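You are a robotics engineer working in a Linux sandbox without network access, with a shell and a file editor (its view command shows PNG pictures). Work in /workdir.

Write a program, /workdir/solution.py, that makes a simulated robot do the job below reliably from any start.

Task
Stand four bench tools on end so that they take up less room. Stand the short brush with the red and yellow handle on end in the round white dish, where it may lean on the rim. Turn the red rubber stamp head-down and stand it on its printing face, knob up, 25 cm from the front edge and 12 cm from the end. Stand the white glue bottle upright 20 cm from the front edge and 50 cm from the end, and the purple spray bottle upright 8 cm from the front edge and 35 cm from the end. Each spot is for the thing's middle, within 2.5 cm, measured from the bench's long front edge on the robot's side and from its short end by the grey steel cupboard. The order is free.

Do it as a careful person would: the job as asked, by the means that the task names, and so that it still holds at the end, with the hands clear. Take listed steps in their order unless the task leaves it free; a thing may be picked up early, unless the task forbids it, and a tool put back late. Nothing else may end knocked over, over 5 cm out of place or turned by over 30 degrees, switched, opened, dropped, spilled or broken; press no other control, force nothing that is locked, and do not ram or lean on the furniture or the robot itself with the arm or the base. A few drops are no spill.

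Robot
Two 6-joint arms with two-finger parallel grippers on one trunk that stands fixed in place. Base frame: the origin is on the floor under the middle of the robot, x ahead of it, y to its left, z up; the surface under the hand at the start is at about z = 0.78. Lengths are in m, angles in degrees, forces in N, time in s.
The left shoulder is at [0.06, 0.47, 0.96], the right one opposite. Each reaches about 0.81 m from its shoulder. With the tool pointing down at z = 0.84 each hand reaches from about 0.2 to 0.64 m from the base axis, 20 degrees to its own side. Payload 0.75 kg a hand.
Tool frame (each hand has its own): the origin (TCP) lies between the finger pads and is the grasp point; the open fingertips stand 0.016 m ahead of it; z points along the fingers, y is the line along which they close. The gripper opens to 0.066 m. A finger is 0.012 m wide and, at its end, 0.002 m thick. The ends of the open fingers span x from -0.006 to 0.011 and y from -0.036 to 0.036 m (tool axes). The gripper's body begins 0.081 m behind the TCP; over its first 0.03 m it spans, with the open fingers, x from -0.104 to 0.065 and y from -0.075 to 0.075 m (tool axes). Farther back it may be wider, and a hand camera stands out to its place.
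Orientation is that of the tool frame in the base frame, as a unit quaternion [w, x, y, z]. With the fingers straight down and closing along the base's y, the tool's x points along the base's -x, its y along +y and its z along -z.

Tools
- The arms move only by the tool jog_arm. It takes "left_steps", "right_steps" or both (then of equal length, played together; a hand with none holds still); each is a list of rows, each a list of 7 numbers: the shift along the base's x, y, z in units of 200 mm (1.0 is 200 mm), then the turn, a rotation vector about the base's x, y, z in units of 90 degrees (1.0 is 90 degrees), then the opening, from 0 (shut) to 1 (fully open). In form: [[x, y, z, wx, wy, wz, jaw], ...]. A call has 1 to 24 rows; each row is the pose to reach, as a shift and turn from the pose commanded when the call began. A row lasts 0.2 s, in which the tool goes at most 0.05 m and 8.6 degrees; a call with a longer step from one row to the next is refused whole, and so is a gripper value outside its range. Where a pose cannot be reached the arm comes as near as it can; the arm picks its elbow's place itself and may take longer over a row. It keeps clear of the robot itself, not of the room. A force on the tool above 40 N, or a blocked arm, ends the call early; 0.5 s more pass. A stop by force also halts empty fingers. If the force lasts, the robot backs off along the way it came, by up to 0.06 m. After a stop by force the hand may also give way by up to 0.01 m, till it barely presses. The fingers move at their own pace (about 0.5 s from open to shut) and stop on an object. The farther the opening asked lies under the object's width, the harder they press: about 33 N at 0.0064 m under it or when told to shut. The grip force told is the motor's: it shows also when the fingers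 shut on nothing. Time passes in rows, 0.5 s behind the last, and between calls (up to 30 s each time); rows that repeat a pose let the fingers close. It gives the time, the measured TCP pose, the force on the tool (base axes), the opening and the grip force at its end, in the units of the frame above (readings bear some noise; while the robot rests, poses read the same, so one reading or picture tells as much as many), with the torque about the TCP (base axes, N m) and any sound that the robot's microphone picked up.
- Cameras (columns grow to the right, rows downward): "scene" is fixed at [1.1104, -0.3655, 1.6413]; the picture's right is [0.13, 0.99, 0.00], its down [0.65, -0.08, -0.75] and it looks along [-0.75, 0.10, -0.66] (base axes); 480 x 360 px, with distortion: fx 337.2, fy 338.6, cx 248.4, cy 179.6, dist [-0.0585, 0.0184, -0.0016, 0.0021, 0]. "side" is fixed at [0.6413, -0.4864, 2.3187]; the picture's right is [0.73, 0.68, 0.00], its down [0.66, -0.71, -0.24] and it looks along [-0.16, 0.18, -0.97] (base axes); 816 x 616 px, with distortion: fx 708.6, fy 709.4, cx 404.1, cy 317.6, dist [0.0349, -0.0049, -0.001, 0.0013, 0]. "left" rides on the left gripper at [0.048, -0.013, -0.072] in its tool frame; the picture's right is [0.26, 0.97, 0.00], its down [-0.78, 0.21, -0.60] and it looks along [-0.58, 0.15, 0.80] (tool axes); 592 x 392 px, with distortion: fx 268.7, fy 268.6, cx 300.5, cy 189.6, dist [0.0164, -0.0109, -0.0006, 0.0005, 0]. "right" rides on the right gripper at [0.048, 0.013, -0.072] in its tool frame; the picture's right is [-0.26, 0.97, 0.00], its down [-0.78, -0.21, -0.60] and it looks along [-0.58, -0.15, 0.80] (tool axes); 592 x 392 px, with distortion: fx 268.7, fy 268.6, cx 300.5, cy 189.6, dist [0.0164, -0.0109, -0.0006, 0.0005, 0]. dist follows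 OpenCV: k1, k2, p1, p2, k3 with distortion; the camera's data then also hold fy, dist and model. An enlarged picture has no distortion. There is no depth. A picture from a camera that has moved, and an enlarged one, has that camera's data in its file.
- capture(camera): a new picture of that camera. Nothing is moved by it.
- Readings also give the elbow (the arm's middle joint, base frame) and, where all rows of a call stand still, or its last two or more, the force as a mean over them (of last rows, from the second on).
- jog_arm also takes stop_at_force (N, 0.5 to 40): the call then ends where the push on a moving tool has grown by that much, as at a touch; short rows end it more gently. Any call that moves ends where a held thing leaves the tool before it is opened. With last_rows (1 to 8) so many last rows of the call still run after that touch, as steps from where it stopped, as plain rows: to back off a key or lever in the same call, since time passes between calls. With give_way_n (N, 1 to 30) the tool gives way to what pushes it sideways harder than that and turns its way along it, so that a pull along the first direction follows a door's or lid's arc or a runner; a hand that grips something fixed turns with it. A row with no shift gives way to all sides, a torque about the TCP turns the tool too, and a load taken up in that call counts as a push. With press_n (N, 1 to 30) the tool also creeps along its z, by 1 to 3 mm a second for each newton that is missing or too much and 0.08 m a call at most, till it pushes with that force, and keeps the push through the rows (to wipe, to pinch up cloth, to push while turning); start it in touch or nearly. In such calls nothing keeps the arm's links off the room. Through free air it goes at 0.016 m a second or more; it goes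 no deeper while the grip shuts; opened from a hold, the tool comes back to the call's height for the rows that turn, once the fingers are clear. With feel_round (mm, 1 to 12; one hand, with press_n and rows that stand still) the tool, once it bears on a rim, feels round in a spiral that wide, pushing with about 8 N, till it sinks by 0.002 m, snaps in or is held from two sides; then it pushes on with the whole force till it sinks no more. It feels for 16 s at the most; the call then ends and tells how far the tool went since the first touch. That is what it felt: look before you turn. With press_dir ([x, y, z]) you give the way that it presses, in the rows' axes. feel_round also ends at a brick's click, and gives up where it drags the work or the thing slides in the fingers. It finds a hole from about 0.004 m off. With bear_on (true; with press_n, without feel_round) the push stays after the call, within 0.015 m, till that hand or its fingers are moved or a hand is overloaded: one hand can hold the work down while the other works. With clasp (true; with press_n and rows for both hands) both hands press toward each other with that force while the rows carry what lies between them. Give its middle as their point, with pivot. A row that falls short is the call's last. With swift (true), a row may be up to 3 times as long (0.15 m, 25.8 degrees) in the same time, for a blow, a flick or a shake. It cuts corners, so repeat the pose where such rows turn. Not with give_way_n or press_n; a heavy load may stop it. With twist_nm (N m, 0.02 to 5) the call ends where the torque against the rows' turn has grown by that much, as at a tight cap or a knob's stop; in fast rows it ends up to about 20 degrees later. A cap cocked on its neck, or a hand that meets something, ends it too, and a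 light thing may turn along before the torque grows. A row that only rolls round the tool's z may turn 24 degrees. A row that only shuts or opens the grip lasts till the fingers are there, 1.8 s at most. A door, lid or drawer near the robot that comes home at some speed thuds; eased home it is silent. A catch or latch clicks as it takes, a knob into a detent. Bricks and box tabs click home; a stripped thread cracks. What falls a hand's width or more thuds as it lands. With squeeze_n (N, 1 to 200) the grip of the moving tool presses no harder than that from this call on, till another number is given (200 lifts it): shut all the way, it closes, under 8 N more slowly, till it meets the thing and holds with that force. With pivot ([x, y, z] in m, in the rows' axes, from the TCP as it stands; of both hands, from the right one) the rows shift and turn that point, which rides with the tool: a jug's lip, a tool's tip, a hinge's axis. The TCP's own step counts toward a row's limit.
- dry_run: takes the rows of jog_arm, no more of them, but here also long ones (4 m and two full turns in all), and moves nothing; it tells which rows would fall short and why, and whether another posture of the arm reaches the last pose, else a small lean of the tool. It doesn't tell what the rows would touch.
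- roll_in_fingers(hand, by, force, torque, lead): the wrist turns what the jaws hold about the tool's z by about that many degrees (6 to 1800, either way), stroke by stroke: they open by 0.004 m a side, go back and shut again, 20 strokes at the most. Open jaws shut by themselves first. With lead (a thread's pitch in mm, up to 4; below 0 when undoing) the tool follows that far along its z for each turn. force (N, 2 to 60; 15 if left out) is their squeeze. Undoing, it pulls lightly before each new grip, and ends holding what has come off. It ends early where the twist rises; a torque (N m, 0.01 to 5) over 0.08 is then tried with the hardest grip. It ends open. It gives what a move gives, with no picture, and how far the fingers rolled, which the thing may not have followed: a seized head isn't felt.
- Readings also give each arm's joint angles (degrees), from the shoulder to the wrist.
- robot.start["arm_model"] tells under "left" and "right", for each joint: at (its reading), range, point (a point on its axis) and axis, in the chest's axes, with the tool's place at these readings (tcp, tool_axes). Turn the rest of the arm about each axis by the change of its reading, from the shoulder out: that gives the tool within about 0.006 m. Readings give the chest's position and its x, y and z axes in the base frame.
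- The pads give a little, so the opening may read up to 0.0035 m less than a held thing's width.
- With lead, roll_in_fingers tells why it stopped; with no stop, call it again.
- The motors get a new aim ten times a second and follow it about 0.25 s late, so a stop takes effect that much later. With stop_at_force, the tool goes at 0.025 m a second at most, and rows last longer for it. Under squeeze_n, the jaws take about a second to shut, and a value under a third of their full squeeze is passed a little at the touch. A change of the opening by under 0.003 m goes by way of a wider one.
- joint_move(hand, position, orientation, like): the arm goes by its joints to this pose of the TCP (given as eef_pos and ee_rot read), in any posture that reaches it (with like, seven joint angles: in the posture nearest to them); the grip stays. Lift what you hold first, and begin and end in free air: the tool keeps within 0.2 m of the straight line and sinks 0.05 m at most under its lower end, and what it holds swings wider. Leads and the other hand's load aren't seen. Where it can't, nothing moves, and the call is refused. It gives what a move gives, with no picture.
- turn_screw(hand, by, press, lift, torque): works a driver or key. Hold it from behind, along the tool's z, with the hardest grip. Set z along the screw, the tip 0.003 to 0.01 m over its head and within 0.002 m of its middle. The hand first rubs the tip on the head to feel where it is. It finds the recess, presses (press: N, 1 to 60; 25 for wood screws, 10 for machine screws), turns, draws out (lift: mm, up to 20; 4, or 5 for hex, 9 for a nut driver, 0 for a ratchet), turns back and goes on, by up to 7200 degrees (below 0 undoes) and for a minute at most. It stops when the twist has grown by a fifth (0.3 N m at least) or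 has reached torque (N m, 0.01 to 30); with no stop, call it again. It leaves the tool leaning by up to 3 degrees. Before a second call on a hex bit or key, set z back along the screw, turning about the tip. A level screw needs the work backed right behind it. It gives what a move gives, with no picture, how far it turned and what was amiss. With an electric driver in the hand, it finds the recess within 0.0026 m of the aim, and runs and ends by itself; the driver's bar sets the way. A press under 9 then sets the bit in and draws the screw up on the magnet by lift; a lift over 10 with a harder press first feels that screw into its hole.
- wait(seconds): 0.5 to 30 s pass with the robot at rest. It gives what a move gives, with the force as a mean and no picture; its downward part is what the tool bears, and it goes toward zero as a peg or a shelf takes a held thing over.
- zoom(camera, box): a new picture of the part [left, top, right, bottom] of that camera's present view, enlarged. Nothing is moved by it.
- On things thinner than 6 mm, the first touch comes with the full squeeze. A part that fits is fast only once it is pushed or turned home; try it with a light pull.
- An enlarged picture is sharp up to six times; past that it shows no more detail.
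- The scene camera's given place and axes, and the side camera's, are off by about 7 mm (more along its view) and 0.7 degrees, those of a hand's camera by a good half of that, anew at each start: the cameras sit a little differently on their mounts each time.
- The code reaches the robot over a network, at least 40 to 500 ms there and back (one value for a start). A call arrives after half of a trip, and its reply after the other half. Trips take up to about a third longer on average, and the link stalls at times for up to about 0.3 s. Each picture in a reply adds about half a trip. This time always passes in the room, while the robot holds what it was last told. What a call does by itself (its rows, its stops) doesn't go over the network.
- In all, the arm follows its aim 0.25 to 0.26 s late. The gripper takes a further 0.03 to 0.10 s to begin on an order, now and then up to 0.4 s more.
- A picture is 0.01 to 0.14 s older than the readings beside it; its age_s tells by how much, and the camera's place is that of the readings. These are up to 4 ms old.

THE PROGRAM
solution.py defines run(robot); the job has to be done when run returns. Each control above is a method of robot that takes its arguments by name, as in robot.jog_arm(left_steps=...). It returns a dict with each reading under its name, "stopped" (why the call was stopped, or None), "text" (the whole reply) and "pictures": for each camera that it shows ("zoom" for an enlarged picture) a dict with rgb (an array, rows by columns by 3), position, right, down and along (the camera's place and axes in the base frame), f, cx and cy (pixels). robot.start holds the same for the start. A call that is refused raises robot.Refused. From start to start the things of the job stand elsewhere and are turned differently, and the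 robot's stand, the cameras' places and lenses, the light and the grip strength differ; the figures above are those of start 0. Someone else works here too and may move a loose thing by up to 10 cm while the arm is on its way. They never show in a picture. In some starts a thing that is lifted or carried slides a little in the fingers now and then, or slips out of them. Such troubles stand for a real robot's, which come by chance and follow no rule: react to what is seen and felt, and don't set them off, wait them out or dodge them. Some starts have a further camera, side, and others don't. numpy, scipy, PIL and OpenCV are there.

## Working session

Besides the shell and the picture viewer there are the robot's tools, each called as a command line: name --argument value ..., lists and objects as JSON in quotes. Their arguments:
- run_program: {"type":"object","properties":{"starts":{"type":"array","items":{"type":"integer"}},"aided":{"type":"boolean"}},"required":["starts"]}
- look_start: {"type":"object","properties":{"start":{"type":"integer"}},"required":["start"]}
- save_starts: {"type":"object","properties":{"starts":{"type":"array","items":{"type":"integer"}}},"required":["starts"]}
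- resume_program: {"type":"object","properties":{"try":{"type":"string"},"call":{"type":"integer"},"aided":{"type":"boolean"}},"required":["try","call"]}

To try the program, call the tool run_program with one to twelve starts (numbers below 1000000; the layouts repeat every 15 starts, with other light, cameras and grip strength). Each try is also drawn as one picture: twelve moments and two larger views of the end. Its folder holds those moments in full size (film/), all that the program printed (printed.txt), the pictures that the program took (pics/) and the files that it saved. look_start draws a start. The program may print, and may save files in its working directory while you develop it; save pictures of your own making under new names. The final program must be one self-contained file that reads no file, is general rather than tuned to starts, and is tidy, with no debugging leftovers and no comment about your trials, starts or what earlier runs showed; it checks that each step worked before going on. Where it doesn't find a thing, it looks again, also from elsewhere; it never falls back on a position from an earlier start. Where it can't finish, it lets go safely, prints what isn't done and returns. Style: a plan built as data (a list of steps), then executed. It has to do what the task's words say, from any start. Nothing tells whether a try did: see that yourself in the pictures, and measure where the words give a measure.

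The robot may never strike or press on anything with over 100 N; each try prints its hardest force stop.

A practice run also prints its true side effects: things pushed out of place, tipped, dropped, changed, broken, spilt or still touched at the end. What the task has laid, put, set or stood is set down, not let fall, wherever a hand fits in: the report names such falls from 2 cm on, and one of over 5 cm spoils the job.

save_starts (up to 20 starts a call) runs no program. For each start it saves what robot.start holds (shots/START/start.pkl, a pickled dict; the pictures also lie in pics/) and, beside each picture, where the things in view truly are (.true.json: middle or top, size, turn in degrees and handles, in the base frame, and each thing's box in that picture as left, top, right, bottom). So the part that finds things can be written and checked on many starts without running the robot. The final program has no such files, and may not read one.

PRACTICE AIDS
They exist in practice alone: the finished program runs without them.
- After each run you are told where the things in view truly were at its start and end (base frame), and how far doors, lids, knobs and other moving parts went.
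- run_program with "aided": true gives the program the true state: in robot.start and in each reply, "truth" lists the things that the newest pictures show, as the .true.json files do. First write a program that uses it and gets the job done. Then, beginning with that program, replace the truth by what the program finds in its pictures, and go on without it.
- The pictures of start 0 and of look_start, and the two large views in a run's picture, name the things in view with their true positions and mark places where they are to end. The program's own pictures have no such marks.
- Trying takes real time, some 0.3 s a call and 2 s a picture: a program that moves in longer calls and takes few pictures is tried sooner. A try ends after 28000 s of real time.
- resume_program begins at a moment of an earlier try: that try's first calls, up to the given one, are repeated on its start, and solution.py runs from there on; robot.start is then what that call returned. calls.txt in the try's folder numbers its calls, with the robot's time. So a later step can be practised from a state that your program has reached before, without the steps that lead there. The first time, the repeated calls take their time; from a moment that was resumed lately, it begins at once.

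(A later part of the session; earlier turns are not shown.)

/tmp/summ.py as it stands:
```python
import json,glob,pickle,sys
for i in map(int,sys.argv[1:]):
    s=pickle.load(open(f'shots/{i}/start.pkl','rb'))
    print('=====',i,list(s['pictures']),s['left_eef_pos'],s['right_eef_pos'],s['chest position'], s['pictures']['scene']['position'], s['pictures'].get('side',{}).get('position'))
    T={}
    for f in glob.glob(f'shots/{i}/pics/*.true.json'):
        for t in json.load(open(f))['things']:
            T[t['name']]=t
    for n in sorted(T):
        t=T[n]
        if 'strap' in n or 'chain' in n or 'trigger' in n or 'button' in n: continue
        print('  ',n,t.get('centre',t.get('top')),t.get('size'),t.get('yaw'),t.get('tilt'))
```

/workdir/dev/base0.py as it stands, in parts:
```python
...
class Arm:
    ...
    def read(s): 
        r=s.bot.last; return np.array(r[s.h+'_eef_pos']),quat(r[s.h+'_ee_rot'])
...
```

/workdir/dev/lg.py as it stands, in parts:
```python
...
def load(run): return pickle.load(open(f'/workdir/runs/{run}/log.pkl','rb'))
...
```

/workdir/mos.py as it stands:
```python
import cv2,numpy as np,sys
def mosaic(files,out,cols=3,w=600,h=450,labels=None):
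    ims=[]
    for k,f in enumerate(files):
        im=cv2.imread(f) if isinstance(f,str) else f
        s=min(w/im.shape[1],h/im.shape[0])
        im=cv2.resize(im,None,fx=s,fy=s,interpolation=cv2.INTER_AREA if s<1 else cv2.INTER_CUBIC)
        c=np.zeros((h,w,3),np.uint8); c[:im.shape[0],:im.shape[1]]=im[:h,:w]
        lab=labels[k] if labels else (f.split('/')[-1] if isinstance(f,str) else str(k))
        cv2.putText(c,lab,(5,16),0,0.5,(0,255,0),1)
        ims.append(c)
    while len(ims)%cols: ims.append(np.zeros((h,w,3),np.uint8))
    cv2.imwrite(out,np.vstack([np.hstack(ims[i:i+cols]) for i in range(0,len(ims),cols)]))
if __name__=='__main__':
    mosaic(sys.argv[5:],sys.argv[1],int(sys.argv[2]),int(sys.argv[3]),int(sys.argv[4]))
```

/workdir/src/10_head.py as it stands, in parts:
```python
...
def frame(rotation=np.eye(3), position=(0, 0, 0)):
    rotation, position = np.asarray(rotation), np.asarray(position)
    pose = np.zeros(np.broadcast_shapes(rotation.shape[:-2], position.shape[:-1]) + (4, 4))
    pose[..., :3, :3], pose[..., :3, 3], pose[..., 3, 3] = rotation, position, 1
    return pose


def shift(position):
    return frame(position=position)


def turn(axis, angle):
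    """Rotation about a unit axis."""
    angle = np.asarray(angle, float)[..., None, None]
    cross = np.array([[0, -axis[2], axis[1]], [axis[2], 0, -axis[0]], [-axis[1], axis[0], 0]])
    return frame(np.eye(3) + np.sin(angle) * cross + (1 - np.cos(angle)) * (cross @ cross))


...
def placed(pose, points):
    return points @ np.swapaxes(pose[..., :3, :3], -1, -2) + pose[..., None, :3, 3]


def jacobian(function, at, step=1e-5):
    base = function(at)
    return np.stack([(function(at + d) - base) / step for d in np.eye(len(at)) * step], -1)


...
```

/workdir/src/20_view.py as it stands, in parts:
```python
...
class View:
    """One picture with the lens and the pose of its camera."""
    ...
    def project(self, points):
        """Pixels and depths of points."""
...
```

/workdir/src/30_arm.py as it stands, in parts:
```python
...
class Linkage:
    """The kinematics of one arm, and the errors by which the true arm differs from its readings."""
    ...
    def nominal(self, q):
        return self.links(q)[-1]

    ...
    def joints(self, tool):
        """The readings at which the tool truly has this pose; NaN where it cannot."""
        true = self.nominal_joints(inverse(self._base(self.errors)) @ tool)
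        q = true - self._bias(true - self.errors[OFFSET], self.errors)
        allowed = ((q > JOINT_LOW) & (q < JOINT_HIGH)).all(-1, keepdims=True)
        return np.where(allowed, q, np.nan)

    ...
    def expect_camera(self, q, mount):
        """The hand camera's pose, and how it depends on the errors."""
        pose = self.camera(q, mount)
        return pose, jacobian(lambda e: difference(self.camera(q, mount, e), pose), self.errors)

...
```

```bash
cd /workdir; python3 /tmp/summ.py 0 1 2 3 4 5 6 7 8 9 10 11 12 13 14; cat runs/008_start0/printed.txt | cut -c1-200 | head -90
```

```text
===== 0 ['scene', 'right', 'left', 'side'] [0.2614, 0.1261, 1.077] [0.3125, -0.1675, 1.1092] [0.0, -0.0, 0.9599] [ 1.1104 -0.3655  1.6413] [ 0.6413 -0.4864  2.3187]
   bench end [0.37, 0.11, 0.78] [0.4, 0.31] -90.0 None
   dip dish [0.413, -0.041, 0.788] [0.058, 0.058] -18.0 None
   dipping dish [0.413, -0.041, 0.803] [0.09, 0.088, 0.046] -18.0 0
   glue bottle [0.321, -0.323, 0.867] [0.066, 0.042, 0.175] -21.0 0
   packing strip [0.34, -0.47, 0.78] [0.74, 0.25] -90.0 None
   pre-inked stamp [0.516, 0.121, 0.795] [0.06, 0.03, 0.072] -91.0 90
   shoe cleaner spray [0.298, 0.197, 0.892] [0.099, 0.052, 0.225] 0.0 0
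   solid toe form [0.326, 0.12, 0.796] [0.068, 0.097, 0.032] -90.0 0
   suede brush [0.285, -0.028, 0.79] [0.132, 0.04, 0.02] 98.0 0
===== 1 ['scene', 'right', 'left', 'side'] [0.3571, 0.2177, 1.0637] [0.2794, -0.0785, 1.0593] [0.0001, 0.0001, 0.9601] [ 1.1351 -0.4119  1.5905] [ 0.6067 -0.4072  1.9727]
   bench end [0.37, 0.11, 0.78] [0.4, 0.31] -90.0 None
   blower switch [0.64, 0.16, 0.836] None None None
   dip dish [0.426, -0.022, 0.788] [0.058, 0.058] -81.0 None
   dipping dish [0.426, -0.022, 0.803] [0.09, 0.088, 0.046] -81.0 0
   glue bottle [0.339, -0.175, 0.867] [0.066, 0.042, 0.175] -176.0 0
   heat dial [0.638, 0.235, 0.84] None None None
   packing strip [0.34, -0.47, 0.78] [0.74, 0.25] -90.0 None
   pre-inked stamp [0.516, 0.121, 0.795] [0.06, 0.03, 0.072] -91.0 90
   shoe cleaner spray [0.294, 0.185, 0.892] [0.099, 0.052, 0.225] 0.0 0
   solid toe form [0.326, 0.12, 0.796] [0.068, 0.097, 0.032] -90.0 0
   suede brush [0.264, -0.076, 0.79] [0.132, 0.04, 0.02] 129.0 0
===== 2 ['scene', 'right', 'left', 'side'] [0.3208, 0.1502, 1.0561] [0.3269, -0.1359, 1.04] [-0.0001, 0.0, 0.9599] [ 0.9132 -0.3264  1.8289] [ 0.2792 -0.0264  2.0034]
   bench end [0.37, 0.11, 0.78] [0.4, 0.31] -90.0 None
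   dip dish [0.403, 0.007, 0.788] [0.058, 0.058] -1.0 None
   dipping dish [0.403, 0.007, 0.803] [0.09, 0.088, 0.046] -1.0 0
   glue bottle [0.339, -0.362, 0.867] [0.066, 0.042, 0.175] -50.0 0
   packing strip [0.34, -0.47, 0.78] [0.74, 0.25] -90.0 None
   pre-inked stamp [0.516, 0.121, 0.795] [0.06, 0.03, 0.072] -91.0 90
   shoe cleaner spray [0.273, 0.123, 0.892] [0.099, 0.052, 0.225] 0.0 0
   solid toe form [0.392, 0.118, 0.796] [0.068, 0.097, 0.032] -89.0 0
   suede brush [0.302, 0.003, 0.79] [0.132, 0.04, 0.02] 68.0 0
===== 3 ['scene', 'right', 'left', 'side'] [0.3329, 0.1218, 1.0288] [0.3207, -0.1501, 1.0265] [0.0001, 0.0, 0.9601] [0.8477 0.1741 1.7618] [ 0.2417 -0.3377  2.0267]
   bench end [0.37, 0.11, 0.78] [0.4, 0.31] -90.0 None
   dip dish [0.417, -0.033, 0.788] [0.058, 0.058] -91.0 None
   dipping dish [0.417, -0.033, 0.803] [0.09, 0.088, 0.046] -91.0 0
   glue bottle [0.331, -0.309, 0.867] [0.066, 0.042, 0.175] -67.0 0
   packing strip [0.34, -0.47, 0.78] [0.74, 0.25] -90.0 None
   pre-inked stamp [0.516, 0.121, 0.795] [0.06, 0.03, 0.072] -91.0 90
   shoe cleaner spray [0.28, 0.138, 0.892] [0.099, 0.052, 0.225] 0.0 0
   solid toe form [0.392, 0.107, 0.796] [0.068, 0.097, 0.032] -84.0 0
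   suede brush [0.307, -0.001, 0.79] [0.132, 0.04, 0.02] -88.0 0
===== 4 ['scene', 'right', 'left', 'side'] [0.3093, 0.1723, 1.0971] [0.2786, -0.0806, 1.065] [-0.0001, -0.0001, 0.9599] [ 0.8798 -0.7837  1.6859] [ 0.0817 -0.3395  2.0096]
   bench end [0.37, 0.11, 0.78] [0.4, 0.31] -90.0 None
   dip dish [0.415, -0.03, 0.788] [0.058, 0.058] -114.0 None
   dipping dish [0.415, -0.03, 0.803] [0.09, 0.088, 0.046] -114.0 0
   glue bottle [0.333, -0.3, 0.867] [0.066, 0.042, 0.175] 104.0 0
   left party shoe [0.611, -0.185, 0.834] [0.076, 0.247, 0.108] -86.0 0
   packing strip [0.34, -0.47, 0.78] [0.74, 0.25] -90.0 None
   pre-inked stamp [0.516, 0.121, 0.795] [0.06, 0.03, 0.072] -91.0 90
   shoe cleaner spray [0.291, 0.227, 0.892] [0.099, 0.052, 0.225] 0.0 0
   solid toe form [0.326, 0.12, 0.796] [0.068, 0.097, 0.032] -90.0 0
   suede brush [0.258, 0.046, 0.79] [0.132, 0.04, 0.02] -33.0 0
===== 5 ['scene', 'right', 'left', 'side'] [0.3659, 0.203, 0.9978] [0.3384, -0.1028, 0.9973] [0.0001, -0.0, 0.9599] [ 1.0253 -0.2821  1.7272] [ 0.3832 -0.3253  2.0288]
   bench end [0.37, 0.11, 0.78] [0.4, 0.31] -90.0 None
   dip dish [0.411, 0.005, 0.788] [0.058, 0.058] 92.0 None
   dipping dish [0.411, 0.005, 0.803] [0.09, 0.088, 0.046] 92.0 0
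   glue bottle [0.325, -0.194, 0.867] [0.066, 0.042, 0.175] -137.0 0
   left party shoe [0.611, -0.185, 0.834] [0.076, 0.247, 0.108] -86.0 0
   packing strip [0.34, -0.47, 0.78] [0.74, 0.25] -90.0 None
   pre-inked stamp [0.516, 0.121, 0.795] [0.06, 0.03, 0.072] -91.0 90
   shoe cleaner spray [0.285, 0.279, 0.892] [0.099, 0.052, 0.225] 0.0 0
   solid toe form [0.326, 0.12, 0.796] [0.068, 0.097, 0.032] -90.0 0
   suede brush [0.242, 0.006, 0.79] [0.132, 0.04, 0.02] -100.0 0
===== 6 ['scene', 'right', 'left', 'side'] [0.3044, 0.181, 1.0891] [0.349, -0.0603, 1.0346] [0.0001, 0.0001, 0.96] [ 1.1447 -0.4905  1.6203] [ 0.8134 -0.2722  2.3113]
   bench end [0.42, 0.16, 0.78] [0.4, 0.31] -90.0 None
   dip dish [0.475, 0.045, 0.788] [0.058, 0.058] 12.0 None
   dipping dish [0.475, 0.045, 0.803] [0.09, 0.088, 0.046] 12.0 0
   glue bottle [0.374, -0.143, 0.867] [0.066, 0.042, 0.175] 92.0 0
   left party shoe [0.661, -0.135, 0.834] [0.076, 0.247, 0.108] -86.0 0
   packing strip [0.39, -0.42, 0.78] [0.74, 0.25] -90.0 None
   pre-inked stamp [0.566, 0.171, 0.795] [0.06, 0.03, 0.072] -91.0 90
   shoe cleaner spray [0.334, 0.363, 0.892] [0.099, 0.052, 0.225] 0.0 0
   solid toe form [0.376, 0.17, 0.796] [0.068, 0.097, 0.032] -90.0 0
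   suede brush [0.301, 0.018, 0.79] [0.132, 0.04, 0.02] 41.0 0
===== 7 ['scene', 'right', 'left', 'side'] [0.357, 0.2173, 1.0217] [0.3241, -0.1433, 1.0494] [-0.0001, 0.0001, 0.9598] [ 0.8534 -0.9403  2.0738] [-0.113  -0.207   1.9601]
   bench end [0.37, 0.11, 0.78] [0.4, 0.31] -90.0 None
   dip dish [0.415, -0.031, 0.788] [0.058, 0.058] 135.0 None
   dipping dish [0.415, -0.031, 0.803] [0.09, 0.088, 0.046] 135.0 0
   glue bottle [0.354, -0.27, 0.867] [0.066, 0.042, 0.175] -147.0 0
   heat dial [0.638, 0.235, 0.84] None None None
   packing strip [0.34, -0.47, 0.78] [0.74, 0.25] -90.0 None
   pre-inked stamp [0.516, 0.121, 0.795] [0.06, 0.03, 0.072] -91.0 90
   shoe cleaner spray [0.292, 0.28, 0.892] [0.099, 0.052, 0.225] 0.0 0
   solid toe form [0.326, 0.12, 0.796] [0.068, 0.097, 0.032] -90.0 0
   suede brush [0.254, -0.03, 0.79] [0.132, 0.04, 0.02] 106.0 0
===== 8 ['scene', 'right', 'left', 'side'] [0.3524, 0.2258, 1.0705] [0.3262, -0.1371, 0.9981] [0.0, 0.0001, 0.9599] [ 1.03   -0.1748  1.7302] [ 0.2701 -0.4231  2.0192]
   bench end [0.37, 0.11, 0.78] [0.4, 0.31] -90.0 None
   dip dish [0.4, -0.047, 0.788] [0.058, 0.058] -177.0 None
   dipping dish [0.4, -0.047, 0.803] [0.09, 0.088, 0.046] -177.0 0
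   glue bottle [0.305, -0.157, 0.867] [0.066, 0.042, 0.175] -64.0 0
   packing strip [0.34, -0.47, 0.78] [0.74, 0.25] -90.0 None
   pre-inked stamp [0.516, 0.121, 0.795] [0.06, 0.03, 0.072] -91.0 90
   shoe cleaner spray [0.264, 0.286, 0.892] [0.099, 0.052, 0.225] 0.0 0
   solid toe form [0.326, 0.12, 0.796] [0.068, 0.097, 0.032] -90.0 0
   suede brush [0.274, 0.035, 0.79] [0.132, 0.04, 0.02] -53.0 0
===== 9 ['scene', 'right', 'left', 'side'] [0.3037, 0.1833, 1.0836] [0.3351, -0.1149, 0.9972] [0.0001, -0.0001, 0.9598] [ 1.0029 -0.4844  1.703 ] [ 0.2032 -0.6486  2.3159]
   bench end [0.37, 0.16, 0.78] [0.4, 0.31] -90.0 None
   dip dish [0.41, 0.021, 0.788] [0.058, 0.058] -56.0 None
   dipping dish [0.41, 0.021, 0.803] [0.09, 0.088, 0.046] -56.0 0
   glue bottle [0.335, -0.262, 0.867] [0.066, 0.042, 0.175] -100.0 0
   packing strip [0.34, -0.42, 0.78] [0.74, 0.25] -90.0 None
   pre-inked stamp [0.516, 0.171, 0.795] [0.06, 0.03, 0.072] -91.0 90
   shoe cleaner spray [0.269, 0.226, 0.892] [0.099, 0.052, 0.225] 0.0 0
   solid toe form [0.326, 0.17, 0.796] [0.068, 0.097, 0.032] -90.0 0
   suede brush [0.241, -0.049, 0.79] [0.132, 0.04, 0.02] 71.0 0
===== 10 ['scene', 'right', 'left', 'side'] [0.4038, 0.2072, 0.9988] [0.3414, -0.0943, 0.9976] [-0.0002, 0.0002, 0.96] [ 0.9621 -0.7263  1.6899] [-0.097  -0.5176  2.3014]
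   bench end [0.42, 0.11, 0.78] [0.4, 0.31] -90.0 None
   blower switch [0.689, 0.16, 0.836] None None None
   dip dish [0.457, -0.032, 0.788] [0.058, 0.058] 30.0 None
   dipping dish [0.457, -0.032, 0.803] [0.09, 0.088, 0.046] 30.0 0
   glue bottle [0.375, -0.295, 0.867] [0.066, 0.042, 0.175] 153.0 0
   heat dial [0.688, 0.235, 0.84] None None None
   packing strip [0.39, -0.47, 0.78] [0.74, 0.25] -90.0 None
   pre-inked stamp [0.566, 0.121, 0.795] [0.06, 0.03, 0.072] -91.0 90
   shoe cleaner spray [0.349, 0.262, 0.892] [0.099, 0.052, 0.225] 0.0 0
   solid toe form [0.378, 0.121, 0.796] [0.068, 0.097, 0.032] -89.0 0
   suede brush [0.299, 0.059, 0.79] [0.132, 0.04, 0.02] -162.0 0
===== 11 ['scene', 'right', 'left', 'side'] [0.3522, 0.2266, 1.0455] [0.3356, -0.1129, 0.998] [0.0002, 0.0002, 0.96] [ 0.9229 -0.3535  1.8403] [ 0.3123 -0.3415  2.0299]
   bench end [0.42, 0.16, 0.78] [0.4, 0.31] -90.0 None
   dip dish [0.453, 0.043, 0.788] [0.058, 0.058] -19.0 None
   dipping dish [0.453, 0.043, 0.803] [0.09, 0.088, 0.046] -19.0 0
   glue bottle [0.374, -0.254, 0.867] [0.066, 0.042, 0.175] -164.0 0
   packing strip [0.39, -0.42, 0.78] [0.74, 0.25] -90.0 None
   pre-inked stamp [0.566, 0.171, 0.795] [0.06, 0.03, 0.072] -91.0 90
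   shoe cleaner spray [0.316, 0.263, 0.892] [0.099, 0.052, 0.225] 0.0 0
   solid toe form [0.376, 0.17, 0.796] [0.068, 0.097, 0.032] -90.0 0
   suede brush [0.291, 0.08, 0.79] [0.132, 0.04, 0.02] -128.0 0
===== 12 ['scene', 'right', 'left', 'side'] [0.3317, 0.1229, 0.9982] [0.3354, -0.113, 1.0399] [0.0001, -0.0, 0.96] [ 1.0788 -0.5958  1.6598] [ 0.3989 -0.1495  2.0232]
   bench end [0.42, 0.11, 0.78] [0.4, 0.31] -90.0 None
   dip dish [0.468, -0.003, 0.788] [0.058, 0.058] 176.0 None
   dipping dish [0.468, -0.003, 0.803] [0.09, 0.088, 0.046] 176.0 0
   glue bottle [0.37, -0.36, 0.867] [0.066, 0.042, 0.175] 2.0 0
   packing strip [0.39, -0.47, 0.78] [0.74, 0.25] -90.0 None
   pre-inked stamp [0.566, 0.121, 0.795] [0.06, 0.03, 0.072] -91.0 90
   shoe cleaner spray [0.301, 0.182, 0.892] [0.099, 0.052, 0.225] 1.0 0
   solid toe form [0.376, 0.12, 0.796] [0.068, 0.097, 0.032] -90.0 0
   suede brush [0.339, -0.066, 0.79] [0.132, 0.04, 0.02] 174.0 0
===== 13 ['scene', 'right', 'left', 'side'] [0.3383, 0.2454, 1.0236] [0.3486, -0.0624, 1.0181] [-0.0, -0.0, 0.96] [1.0497 0.1782 1.6283] [ 0.286  -0.0591  2.009 ]
   bench end [0.42, 0.11, 0.78] [0.4, 0.31] -90.0 None
   dip dish [0.465, -0.015, 0.788] [0.058, 0.058] -26.0 None
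   dipping dish [0.465, -0.015, 0.803] [0.09, 0.088, 0.046] -26.0 0
   glue bottle [0.372, -0.15, 0.867] [0.066, 0.042, 0.175] 19.0 0
   left party shoe [0.661, -0.185, 0.834] [0.076, 0.247, 0.108] -86.0 0
   packing strip [0.39, -0.47, 0.78] [0.74, 0.25] -90.0 None
   pre-inked stamp [0.566, 0.121, 0.795] [0.06, 0.03, 0.072] -91.0 90
   shoe cleaner spray [0.334, 0.218, 0.892] [0.099, 0.052, 0.225] 0.0 0
   solid toe form [0.423, 0.126, 0.796] [0.068, 0.097, 0.032] -90.0 0
   suede brush [0.337, 0.054, 0.79] [0.132, 0.04, 0.02] 78.0 0
===== 14 ['scene', 'right', 'left', 'side'] [0.3072, 0.1762, 1.0976] [0.3375, -0.1077, 1.0292] [-0.0001, -0.0, 0.9599] [ 0.9811 -0.0486  1.749 ] [ 0.4643 -0.6302  1.9512]
   bench end [0.37, 0.11, 0.78] [0.4, 0.31] -90.0 None
   dip dish [0.413, -0.026, 0.788] [0.058, 0.058] -160.0 None
   dipping dish [0.413, -0.026, 0.803] [0.09, 0.088, 0.046] -160.0 0
   glue bottle [0.346, -0.201, 0.867] [0.066, 0.042, 0.175] 62.0 0
   left party shoe [0.611, -0.185, 0.834] [0.076, 0.247, 0.108] -86.0 0
   packing strip [0.34, -0.47, 0.78] [0.74, 0.25] -90.0 None
   pre-inked stamp [0.516, 0.121, 0.795] [0.06, 0.03, 0.072] -91.0 90
   shoe cleaner spray [0.294, 0.27, 0.892] [0.099, 0.052, 0.225] 0.0 0
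   solid toe form [0.326, 0.12, 0.796] [0.068, 0.097, 0.032] -90.0 0
   suede brush [0.288, -0.081, 0.79] [0.132, 0.04, 0.02] 78.0 0
 trim  [-1.2 -0.2 -2.7] [-0.1  0.2 -0.1] [-6.0, -1.5, -1.2] 0.0661
 trim  [-0.9 -0.8 -0.3] [ 0.   0.1 -0.1] [3.2, 2.8, 6.8] 0.0661
 trim shut [-0.5 -0.9 -0.5] [-0.   0.  -0.1] [-1.0, -1.8, 6.5] 0.0291
   TRUTH [[0.322, -0.32, 0.868], -21.0, 2, [0.78, 0.956]]
 trim  [-0.1  0.5  0.3] [-0.1  0.1  0.2] [2.2, -0.1, -8.6] 0.0291
   TRUTH [[0.322, -0.319, 0.899], -20.0, 2, [0.811, 0.987]]
 trim  [ 2.9  2.7 -0.3] [ 0.1 -0.4  0. ] [6.5, 6.1, 1.6] 0.0291
   TRUTH [[0.402, -0.139, 0.88], -45.0, 1, [0.792, 0.968]]
 trim  [ 3.   2.6 10. ] [ 0.1 -0.6  0. ] [5.2, 5.6, 2.5] 0.0291
 trim  [3.2 2.7 8.2] [ 0.2 -0.6  0. ] [5.3, 4.0, 2.5] 0.0291
 trim  [2.7 2.3 4.2] [ 0.4 -0.7  0. ] [4.4, 4.5, 3.1] 0.0291
 trim  [2.9 2.1 2.1] [ 0.5 -0.7  0. ] [4.1, 3.5, 3.9] 0.0291
 trim  [3.3 2.4 0.2] [ 0.6 -0.9  0. ] [3.3, 3.1, 2.9] 0.0291
 trim  [ 3.7  2.5 -1. ] [ 0.7 -0.9  0. ] [4.3, 5.4, 9.3] 0.0291
 trim  [ 4.   2.1 -1.1] [ 0.8 -1.   0.2] [8.8, 7.9, 14.4] 0.0291
 trim  [ 5.1  3.2 -1.4] [ 1.1 -1.2  0.2] [8.0, 6.4, 16.6] 0.0291
   TRUTH [[0.404, -0.138, 0.867], -44.0, 0, [0.78, 0.955]]
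 trim  [-0.   0.3 -1. ] [-0.   0.1  0. ] [-5.3, 6.5, -0.9] 0.0661
 trim  [-0.6 -0.7 -1.4] [-0.1 -0.4 -0.1] [2.4, -3.3, 5.6] 0.0661
 trim shut [-0.6 -0.4 -1.7] [-0.3 -0.1  0.1] [-1.9, 2.2, 1.5] 0.0325
   TRUTH [[0.297, 0.196, 0.893], 0.0, 1, [0.78, 1.005]]
 trim  [  0.3   0.6 -14.6] [1.7 1.5 0.1] [-2.7, 2.7, -13.2] 0.0325
 trim  [ 1.6 -0.3 -4.8] [0.8 0.5 0. ] [2.6, -1.4, -12.5] 0.0325
   TRUTH [[0.299, 0.197, 0.94], 0.0, 2, [0.826, 1.053]]
 trim  [ 1.1 -0.2 -0.8] [ 0.1 -0.1 -0.3] [-2.2, 2.7, -2.9] 0.0325
   TRUTH [[0.398, 0.259, 0.906], -70.0, 1, [0.793, 1.019]]
 trim  [ 0.6 -0.1 10.1] [ 0.2  0.  -0.3] [2.0, 0.0, 1.9] 0.0325
 trim  [ 0.5 -0.8  8. ] [ 0.1  0.  -0.4] [1.7, -0.8, 1.9] 0.0325
 trim  [ 0.7 -1.   4.7] [ 0.3  0.1 -0.4] [2.2, -0.8, 1.7] 0.0325
 trim  [ 0.3 -0.6  1.9] [ 0.2  0.1 -0.3] [1.8, -0.6, 2.0] 0.0325
 trim  [ 0.6 -1.1 -1.9] [ 0.3  0.1 -0.4] [1.5, -0.5, 0.6] 0.0325
 trim  [ 1.4 -1.8 -2. ] [-0.1 -0.2 -0.5] [8.8, -4.7, 13.9] 0.0325
 trim  [ 1.3 -1.5 -2.1] [-0.1 -0.5 -0.4] [9.2, -5.0, 16.4] 0.0325
 trim  [ 1.8 -1.7 -2.5] [-0.4 -1.  -0.5] [7.4, -4.9, 17.2] 0.0325
 trim  [ 3.1 -1.2 -2.6] [-0.6 -1.2 -0.4] [7.1, -3.0, 20.2] 0.0325
 trim  [ 3.2 -1.1 -2.8] [-0.8 -1.5 -0.4] [5.9, -3.3, 23.5] 0.0325
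   TRUTH [[0.399, 0.26, 0.892], -71.0, 0, [0.78, 1.005]]
```

```bash
cd /workdir; ls runs/008_start0 runs/003_start0; python3 - <<'E'
import pickle
d=pickle.load(open('runs/008_start0/log.pkl','rb'))
print(d['start'].keys())
print(d['start']['text'][:1500] if 'text' in d['start'] else None)
print(d['log'][3]['read'].keys())
print({k:v for k,v in d['log'][3]['pic'].items() if k!='rgb'})
print(d['start']['arm_model']['left'])
E
head -c 3000 runs/003_start0/printed.txt
```

```text
runs/003_start0:
calls.txt
film
film.png
pics
printed.txt
solution.py

runs/008_start0:
calls.txt
film
film.png
log.pkl
pics
printed.txt
solution.py
dict_keys(['stopped', 'text', 't', 'left_eef_pos', 'left_ee_rot', 'left_ft_force', 'left_ft_torque', 'left_grip_width', 'left_finger_force', 'left_joint angles', 'left_elbow', 'right_eef_pos', 'right_ee_rot', 'right_ft_force', 'right_ft_torque', 'right_grip_width', 'right_finger_force', 'right_joint angles', 'right_elbow', 'chest position', 'chest axes', 'truth', 'pictures', 'arm_model'])
t: 0.0
left_eef_pos: [0.2614, 0.1261, 1.077]
left_ee_rot: [-0.003, 0.001, 1.0, 0.005]
left_ft_force: [-0.5, -0.2, -0.1]
left_ft_torque: [0.0, 0.03, -0.01]
left_grip_width: 0.0661
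left_finger_force: 0.0
left_joint angles: [59.6, 8.3, 0.0, 76.2, 0.0, 96.2, 59.5]
left_elbow: [0.1129, 0.3831, 1.2493]
right_eef_pos: [0.3125, -0.1675, 1.1092]
right_ee_rot: [-0.003, -0.001, 1.0, -0.003]
right_ft_force: [0.6, 0.2, 0.2]
right_ft_torque: [0.04, 0.01, 0.03]
right_grip_width: 0.0661
right_finger_force: 0.2
right_joint angles: [50.1, 8.3, 0.0, 70.1, 0.0, 102.2, 50.0]
right_elbow: [0.1257, -0.395, 1.2494]
chest position: [0.0, -0.0, 0.9599]
chest axes: [[1.0, 0.0, 0.0], [0.0, 1.0, 0.0], [0.0, 0.0, 1.0]]
dict_keys(['stopped', 't', 'left_eef_pos', 'left_ee_rot', 'left_ft_force', 'left_ft_torque', 'left_grip_width', 'left_finger_force', 'left_joint angles', 'left_elbow', 'right_eef_pos', 'right_ee_rot', 'right_ft_force', 'right_ft_torque', 'right_grip_width', 'right_finger_force', 'right_joint angles', 'right_elbow', "right joints allow a turn about the tool's z of", 'chest position', 'chest axes', 'truth'])
{'position': array([ 0.2868, -0.2894,  1.0021]), 'right': array([0.629 , 0.7762, 0.0437]), 'down': array([ 0.6126, -0.5294,  0.5868]), 'along': array([ 0.4787, -0.3423, -0.8085]), 'f': 268.7, 'cx': 300.5, 'cy': 189.6, 'fy': 268.6, 'dist': array([ 0.0164, -0.0109, -0.0006,  0.0005,  0.    ]), 'model': 'radial', 'age_s': 0.025}
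{'at': [59.63, 8.33, 0.0, 76.21, 0.02, 96.17, 59.48], 'range': [[-175.0, 175.0], [-104.0, 70.0], [0.0, 0.0], [2.0, 178.0], [-175.0, 175.0], [-105.0, 126.0], [-175.0, 175.0]], 'point': [[0.06, 0.47, -0.048], [0.06, 0.47, 0.0], [0.06, 0.47, 0.0], [0.1118, 0.3817, 0.2882], [0.2124, 0.2099, 0.3073], [0.2628, 0.124, 0.3168], [0.2621, 0.1251, 0.212]], 'axis': [[0.0, 0.0, -1.0], [0.8628, 0.5056, 0.0], [0.0, 0.0, 0.0], [0.8628, 0.5056, 0.0], [-0.5033, 0.8588, -0.0952], [0.8628, 0.5056, -0.0004], [0.0065, -0.0104, 0.9999]], 'slides': [False, False, False, False, False, False, False], 'tcp': [0.2615, 0.1261, 0.1171], 'tool_axes': [[-1.0, 0.0019, 0.0057], [0.0019, 0.9999, 0.0104], [-0.0057, 0.0104, -0.9999]]}
['Refused', '__class__', '__delattr__', '__dict__', '__dir__', '__doc__', '__eq__', '__firstlineno__', '__format__', '__ge__', '__getattr__', '__getattribute__', '__getstate__', '__gt__', '__hash__', '__init__', '__init_subclass__', '__le__', '__lt__', '__module__', '__ne__', '__new__', '__reduce__', '__reduce_ex__', '__repr__', '__setattr__', '__sizeof__', '__static_attributes__', '__str__', '__subclasshook__', '__weakref__', '_answer', '_n', 'start']
dict_keys(['stopped', 'text', 't', 'left_eef_pos', 'left_ee_rot', 'left_ft_force', 'left_ft_torque', 'left_grip_width', 'left_finger_force', 'left_joint angles', 'left_elbow', 'right_eef_pos', 'right_ee_rot', 'right_ft_force', 'right_ft_torque', 'right_grip_width', 'right_finger_force', 'right_joint angles', 'right_elbow', 'chest position', 'chest axes', 'truth', 'pictures', 'arm_model'])
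<class 'list'> [{'name': 'suede brush', 'centre': [0.285, -0.028, 0.79], 'size': [0.132, 0.04, 0.02], 'yaw': 98.0, 'tilt': 0, 'foot_top_z': [0.78, 0.8]}, {'name': 'dip dish', 'top': [0.413, -0.041, 0.788], 'size': [0.058, 0.058], 'yaw': -18.0}, {'name': 'shoe cleaner spray', 'centre': [0.298, 0.197, 0.892], 'size': [0.099, 0.052, 0.225], 'yaw': 0.0, 'tilt': 0, 'foot_top_z': [0.78, 1.005]}, {'name': 'bench end', 'top': [0.37, 0.11, 0.78], 'size': [0.4, 0.31], 'yaw': -90.0}, {'name': 'pre-inked stamp', 'centre': [0.516, 0.121, 0.795], 'size': [0.06, 0.03, 0.072], 'yaw': -91.0, 'tilt': 90, 'foot_top_z': [0.78, 0.81]}, {'name': 'glue bottle', 'centre': [0.321, -0.323, 0.867], 'size': [0.066, 0.042, 0.175], 'yaw': -21.0, 'tilt': 0, 'foot_top_z': [0.78, 0.955]}, {'name': 'packing strip', 'top': [0.34, -0.47, 0.78], 'size': [0.74, 0.25], 'yaw': -90.0}, {'name': 'shoe cleaner spray trigger', 'centre': [0.267, 0.197, 0.96], 'handles': [[0.26, 0.197, 0.955]], 'moves': 'turns', 'axis': [0.0, -1.0, 0.0], 'pivot': [0.271, 0.197, 0.983], 'now': -0.0, 'shut_open': [0.0, 20.0]}, {'name': 'solid toe form', 'centre': [0.326, 0.12, 0.796], 'size': [0.068, 0.097, 0.032], 'yaw': -90.0, 'tilt': 0, 'foot_top_z': [0.78, 0.812]}, {'name': 'short end of the ankle strap', 'centre': [0.511, -0.179, 0.866], 'corners': [[0.535, -0.178, 0.839], [0.535, -0.178, 0.839], [0.495, -0.183, 0.892], [0.492, -0.188, 0.89]], 'top_z': 0.892}, {'name': 'short end of the ankle strap', 'centre': [0.512, -0.267, 0.866], 'corners': [[0.
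t: 2.6
left_eef_pos: [0.2653, 0.3214, 1.1782]
left_ee_rot: [-0.004, 0.002, 1.0, 0.002]
left_ft_force: [7.9, -7.0, 8.2]
left_ft_torque: [-0.29, -0.35, 0.02]
left_grip_width: 0.0661
left_finger_force: 0.0
left_joint angles: [35.8, -15.4, 0.0, 83.3, 0.2, 112.8, 35.6]
left_elbow: [0.0409, 0.4835, 1.2648]
right_eef_pos: [0.319, -0.4669, 1.2098]
right_ee_rot: [-0.009, -0.001, 1.0, 0.004]
right_ft_force: [11.5, 0.4, 9.2]
right_ft_torque: [-0.04, -0.14, -0.06]
right_grip_width: 0.0661
right_finger_force: 0.2
right_joint angles: [0.4, -11.4, 0.0, 72.7, 0.4, 119.6, 0.5]
right_elbow: [0.0589, -0.4692, 1.269]
left joints allow a turn about
```

```bash
cd /workdir; cat > dev/lib.py <<'E'
"""loads the program's parts as one module namespace"""
import glob,sys,types,pickle,json,numpy as np,cv2
sys.path.insert(0,'/workdir')
np.set_printoptions(precision=3,suppress=True,linewidth=170)
def source(upto='99'): return ''.join(open(f).read() for f in sorted(glob.glob('/workdir/src/[0-9]*.py')) if f.split('/')[-1][:2]<=upto)
def program(upto='99'):
    m=types.ModuleType('prog'); sys.modules['prog']=m
    for f in sorted(glob.glob('/workdir/src/[0-9]*.py')):
        if f.split('/')[-1][:2]<=upto: exec(compile(open(f).read(),f,'exec'),m.__dict__)
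    return m
E
cat > /tmp/sv.py <<'E'
from dev.lib import *
P=program('30'); globals().update({k:v for k,v in P.__dict__.items() if k[0]!='_'})
s=pickle.load(open('shots/0/start.pkl','rb'))
A=Linkage(s,'left')
w,x,y,z=s['left_ee_rot']; T=frame(Rotation.from_quat([x,y,z,w]).as_matrix(),s['left_eef_pos'])
mount=inverse(T)@View('left',s['pictures']['left']).pose
rng=np.random.default_rng(0)
q=np.round(rng.uniform([0,-30,40,-80,25,-160],[80,40,120,80,112,160],(600000,6))/5)*5*DEG
T=A.nominal(q); C=T@mount
hit=C[:,:3,3]+C[:,:3,2]*((TOP-C[:,2,3])/C[:,2,2])[:,None]
G=np.array([[0,0.036,0.016],[0,-0.036,0.016],[-0.104,0.022,-0.085],[-0.104,-0.022,-0.085],[0.065,0,-0.07],[0,0.075,-0.08],[0,-0.075,-0.08],[-0.104,0,-0.13],[0,0,-0.2]])
g=placed(T,G)
ok=(C[:,2,2]<-0.72)&(hit[:,0]>0.32)&(hit[:,0]<0.48)&(hit[:,1]>-0.2)&(hit[:,1]<0.22)&(g[:,:,2].min(1)>1.07)&(C[:,2,3]<1.17)&(g[:,:,0].max(1)<0.56)&(g[:,:,1].max(1)<0.36)&(g[:,:,1].min(1)>-0.12)
q=q[ok][:1500]; hit=hit[ok][:1500]; C=C[ok][:1500]; print(ok.sum())
def tool(p,h,t,r): return shift(p)@turn(Z,h*DEG)@turn(Y,(180-t)*DEG)@turn(Z,r*DEG)
W=[tool([0.3,0.0,0.8],-60,15,0),tool([0.3,0.0,0.8],-60,15,120),tool([0.3,0.25,0.97],0,0,0),tool([0.28,0,0.97],0,0,0),tool([0.42,0,0.87],-80,75,0),tool([0.52,0.12,0.8],-30,30,180),tool([0.45,0.23,0.84],-30,45,0)]
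Wq=[A.joints(w) for w in W]; print(np.array(Wq)/DEG)
JW=[jacobian(lambda e:A.tool(w,e)[:3,3],np.zeros(30))[:,:24] for w in Wq if np.isfinite(w).all()]
R=np.diag(np.r_[[0.001]*3,[0.2*DEG]*3]**2)
I=[]
for c in q:
    J=A.expect_camera(c,mount)[1]; Rn=R+J[:,24:]@J[:,24:].T*(0.2*DEG)**2
    I.append(J[:,:24].T@inverse(Rn)@J[:,:24])
I=np.array(I); I0=np.diag(ERROR_SPREAD[:24]**-2.); M=sum(j.T@j for j in JW)/len(JW)
def cost(Is): return np.sqrt(np.trace(inverse(Is)@M,axis1=-2,axis2=-1))
for n in (4,5,6):
    sel=list(rng.choice(len(q),n))
    for it in range(4):
        for k in range(n):
            base=I0+sum(I[j] for i,j in enumerate(sel) if i!=k); c=cost(base+I); sel[k]=int(c.argmin())
    print(n,c.min()*1e3)
    for j in sorted(sel,key=lambda j:q[j][5]): print((q[j]/DEG).round(0),C[j,:3,3],hit[j,:2],np.degrees(np.arccos(-C[j,2,2])).round())
E
PYTHONPATH=. python3 /tmp/sv.py
```

```text
Traceback (most recent call last):
  File "/tmp/sv.py", line 1, in <module>
    from dev.lib import *
  File "/workdir/dev/lib.py", line 2, in <module>
    import glob,sys,types,pickle,json,numpy as np,cv2
ModuleNotFoundError: No module named 'cv2'
```

```bash
cd /workdir; echo $PYTHONPATH; PYTHONPATH=$PYTHONPATH:. python3 /tmp/sv.py
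```

```text
34
[[  63.269   37.206   87.291   -1.301   40.534    4.147]
 [  63.269   37.206   87.291   -1.301   40.534 -115.853]
 [  42.51    -3.632  111.766   -0.      71.866   42.51 ]
 [  64.916   34.48    56.238   -0.      89.282   64.916]
 [  40.619   39.844  100.321  123.622   47.39  -146.479]
 [  38.777   39.921   86.66   -10.774   24.088 -162.529]
 [     nan      nan      nan      nan      nan      nan]]
4 3.2496949485111704
[  40.   30.   40.    0.  100. -105.] [0.479 0.183 1.167] [ 0.342 -0.085] 38.0
[  60.    0.   95.  -40.   70. -100.] [0.356 0.188 1.17 ] [0.41  0.109] 14.0
[ 50.  30.  40.  10. 110. -15.] [0.325 0.127 1.167] [ 0.449 -0.149] 38.0
[ 80. -10.  95.  -5.  95.  45.] [0.077 0.188 1.161] [0.396 0.092] 41.0
5 3.027576871008864
[  40.   30.   40.    0.  100. -105.] [0.479 0.183 1.167] [ 0.342 -0.085] 38.0
[  40.   30.   40.    0.  100. -105.] [0.479 0.183 1.167] [ 0.342 -0.085] 38.0
[  60.    0.   95.  -40.   70. -100.] [0.356 0.188 1.17 ] [0.41  0.109] 14.0
[ 60.  30.  40.  10. 105.  10.] [0.249 0.062 1.167] [ 0.442 -0.183] 39.0
[ 75. -20. 105.   0.  85.  60.] [0.081 0.205 1.161] [0.398 0.138] 40.0
6 2.8306264507551546
[  40.   30.   40.    0.  100. -105.] [0.479 0.183 1.167] [ 0.342 -0.085] 38.0
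[  40.   30.   40.    0.  100. -105.] [0.479 0.183 1.167] [ 0.342 -0.085] 38.0
[  60.    0.   95.  -40.   70. -100.] [0.356 0.188 1.17 ] [0.41  0.109] 14.0
[  60.    0.   95.  -40.   70. -100.] [0.356 0.188 1.17 ] [0.41  0.109] 14.0
[ 60.  30.  40.  10. 105.  10.] [0.249 0.062 1.167] [ 0.442 -0.183] 39.0
[ 75. -20. 105.   0.  85.  60.] [0.081 0.205 1.161] [0.398 0.138] 40.0
```

```bash
cd /workdir; sed -i 's/(600000,6)/(1500000,6)/; s/C\[:,2,3\]<1.17/C[:,2,3]<1.21/' /tmp/sv.py; python3 /tmp/sv.py
```

```text
2998
[[  63.269   37.206   87.291   -1.301   40.534    4.147]
 [  63.269   37.206   87.291   -1.301   40.534 -115.853]
 [  42.51    -3.632  111.766   -0.      71.866   42.51 ]
 [  64.916   34.48    56.238   -0.      89.282   64.916]
 [  40.619   39.844  100.321  123.622   47.39  -146.479]
 [  38.777   39.921   86.66   -10.774   24.088 -162.529]
 [     nan      nan      nan      nan      nan      nan]]
4 2.579754975237261
[  80.   35.   40.  -50.  105. -155.] [ 0.272 -0.031  1.192] [0.356 0.2  ] 31.0
[ 75.  30.  50. -55. 110. -90.] [0.293 0.07  1.206] [0.44  0.093] 19.0
[ 40. -30. 115.  35.  85.  25.] [0.134 0.276 1.186] [0.329 0.032] 38.0
[ 15.  15.  80.  70.  70. 115.] [0.52  0.228 1.2  ] [ 0.335 -0.128] 44.0
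5 2.300582449177046
[  80.   35.   40.  -50.  105. -155.] [ 0.272 -0.031  1.192] [0.356 0.2  ] 31.0
[ 80. -20. 115. -55.  90. -55.] [0.217 0.284 1.193] [0.469 0.129] 36.0
[ 15.  20.  75.  65. 105.  30.] [0.406 0.255 1.185] [ 0.39  -0.079] 40.0
[ 20.  30.  50.  50. 105. 100.] [0.48  0.182 1.193] [0.33  0.145] 21.0
[ 75.  30.  45. -25.  80. 155.] [ 0.252 -0.087  1.18 ] [0.439 0.074] 32.0
6 2.134023231853266
[  80.   35.   40.  -50.  105. -155.] [ 0.272 -0.031  1.192] [0.356 0.2  ] 31.0
[  80.   35.   40.  -50.  105. -155.] [ 0.272 -0.031  1.192] [0.356 0.2  ] 31.0
[ 80. -20. 115. -55.  90. -55.] [0.217 0.284 1.193] [0.469 0.129] 36.0
[ 15.  20.  75.  65. 105.  30.] [0.406 0.255 1.185] [ 0.39  -0.079] 40.0
[70. 30. 40. 10. 85. 70.] [ 0.175 -0.052  1.185] [ 0.465 -0.175] 38.0
[ 15.  15.  80.  70.  70. 115.] [0.52  0.228 1.2  ] [ 0.335 -0.128] 44.0
```

```bash
cd /workdir; python3 - <<'E'
from dev.lib import *
from mos import mosaic
P=program('30'); globals().update({k:v for k,v in P.__dict__.items() if k[0]!='_'})
ims=[]
for n,c in ((7,'side'),(4,'side'),(14,'side'),(7,'scene')):
    s=pickle.load(open(f'shots/{n}/start.pkl','rb')); v=View(c,s['pictures'][c]); im=v.rgb[:,:,::-1].copy()
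    for x,y,col in ((0.5,0.45,(0,255,0)),(0.6,0.5,(0,255,255)),(0.6,0.4,(255,255,0))):
        p=v.project(np.array([[x,y,z] for z in np.arange(0,1.6,0.1)]))[0].astype(int)
        for u in p: cv2.circle(im,tuple(map(int,u)),2,col,-1)
    ims.append(im)
mosaic(ims,'v/a.png',2,800,600)
E
```

```text
(no output)
```

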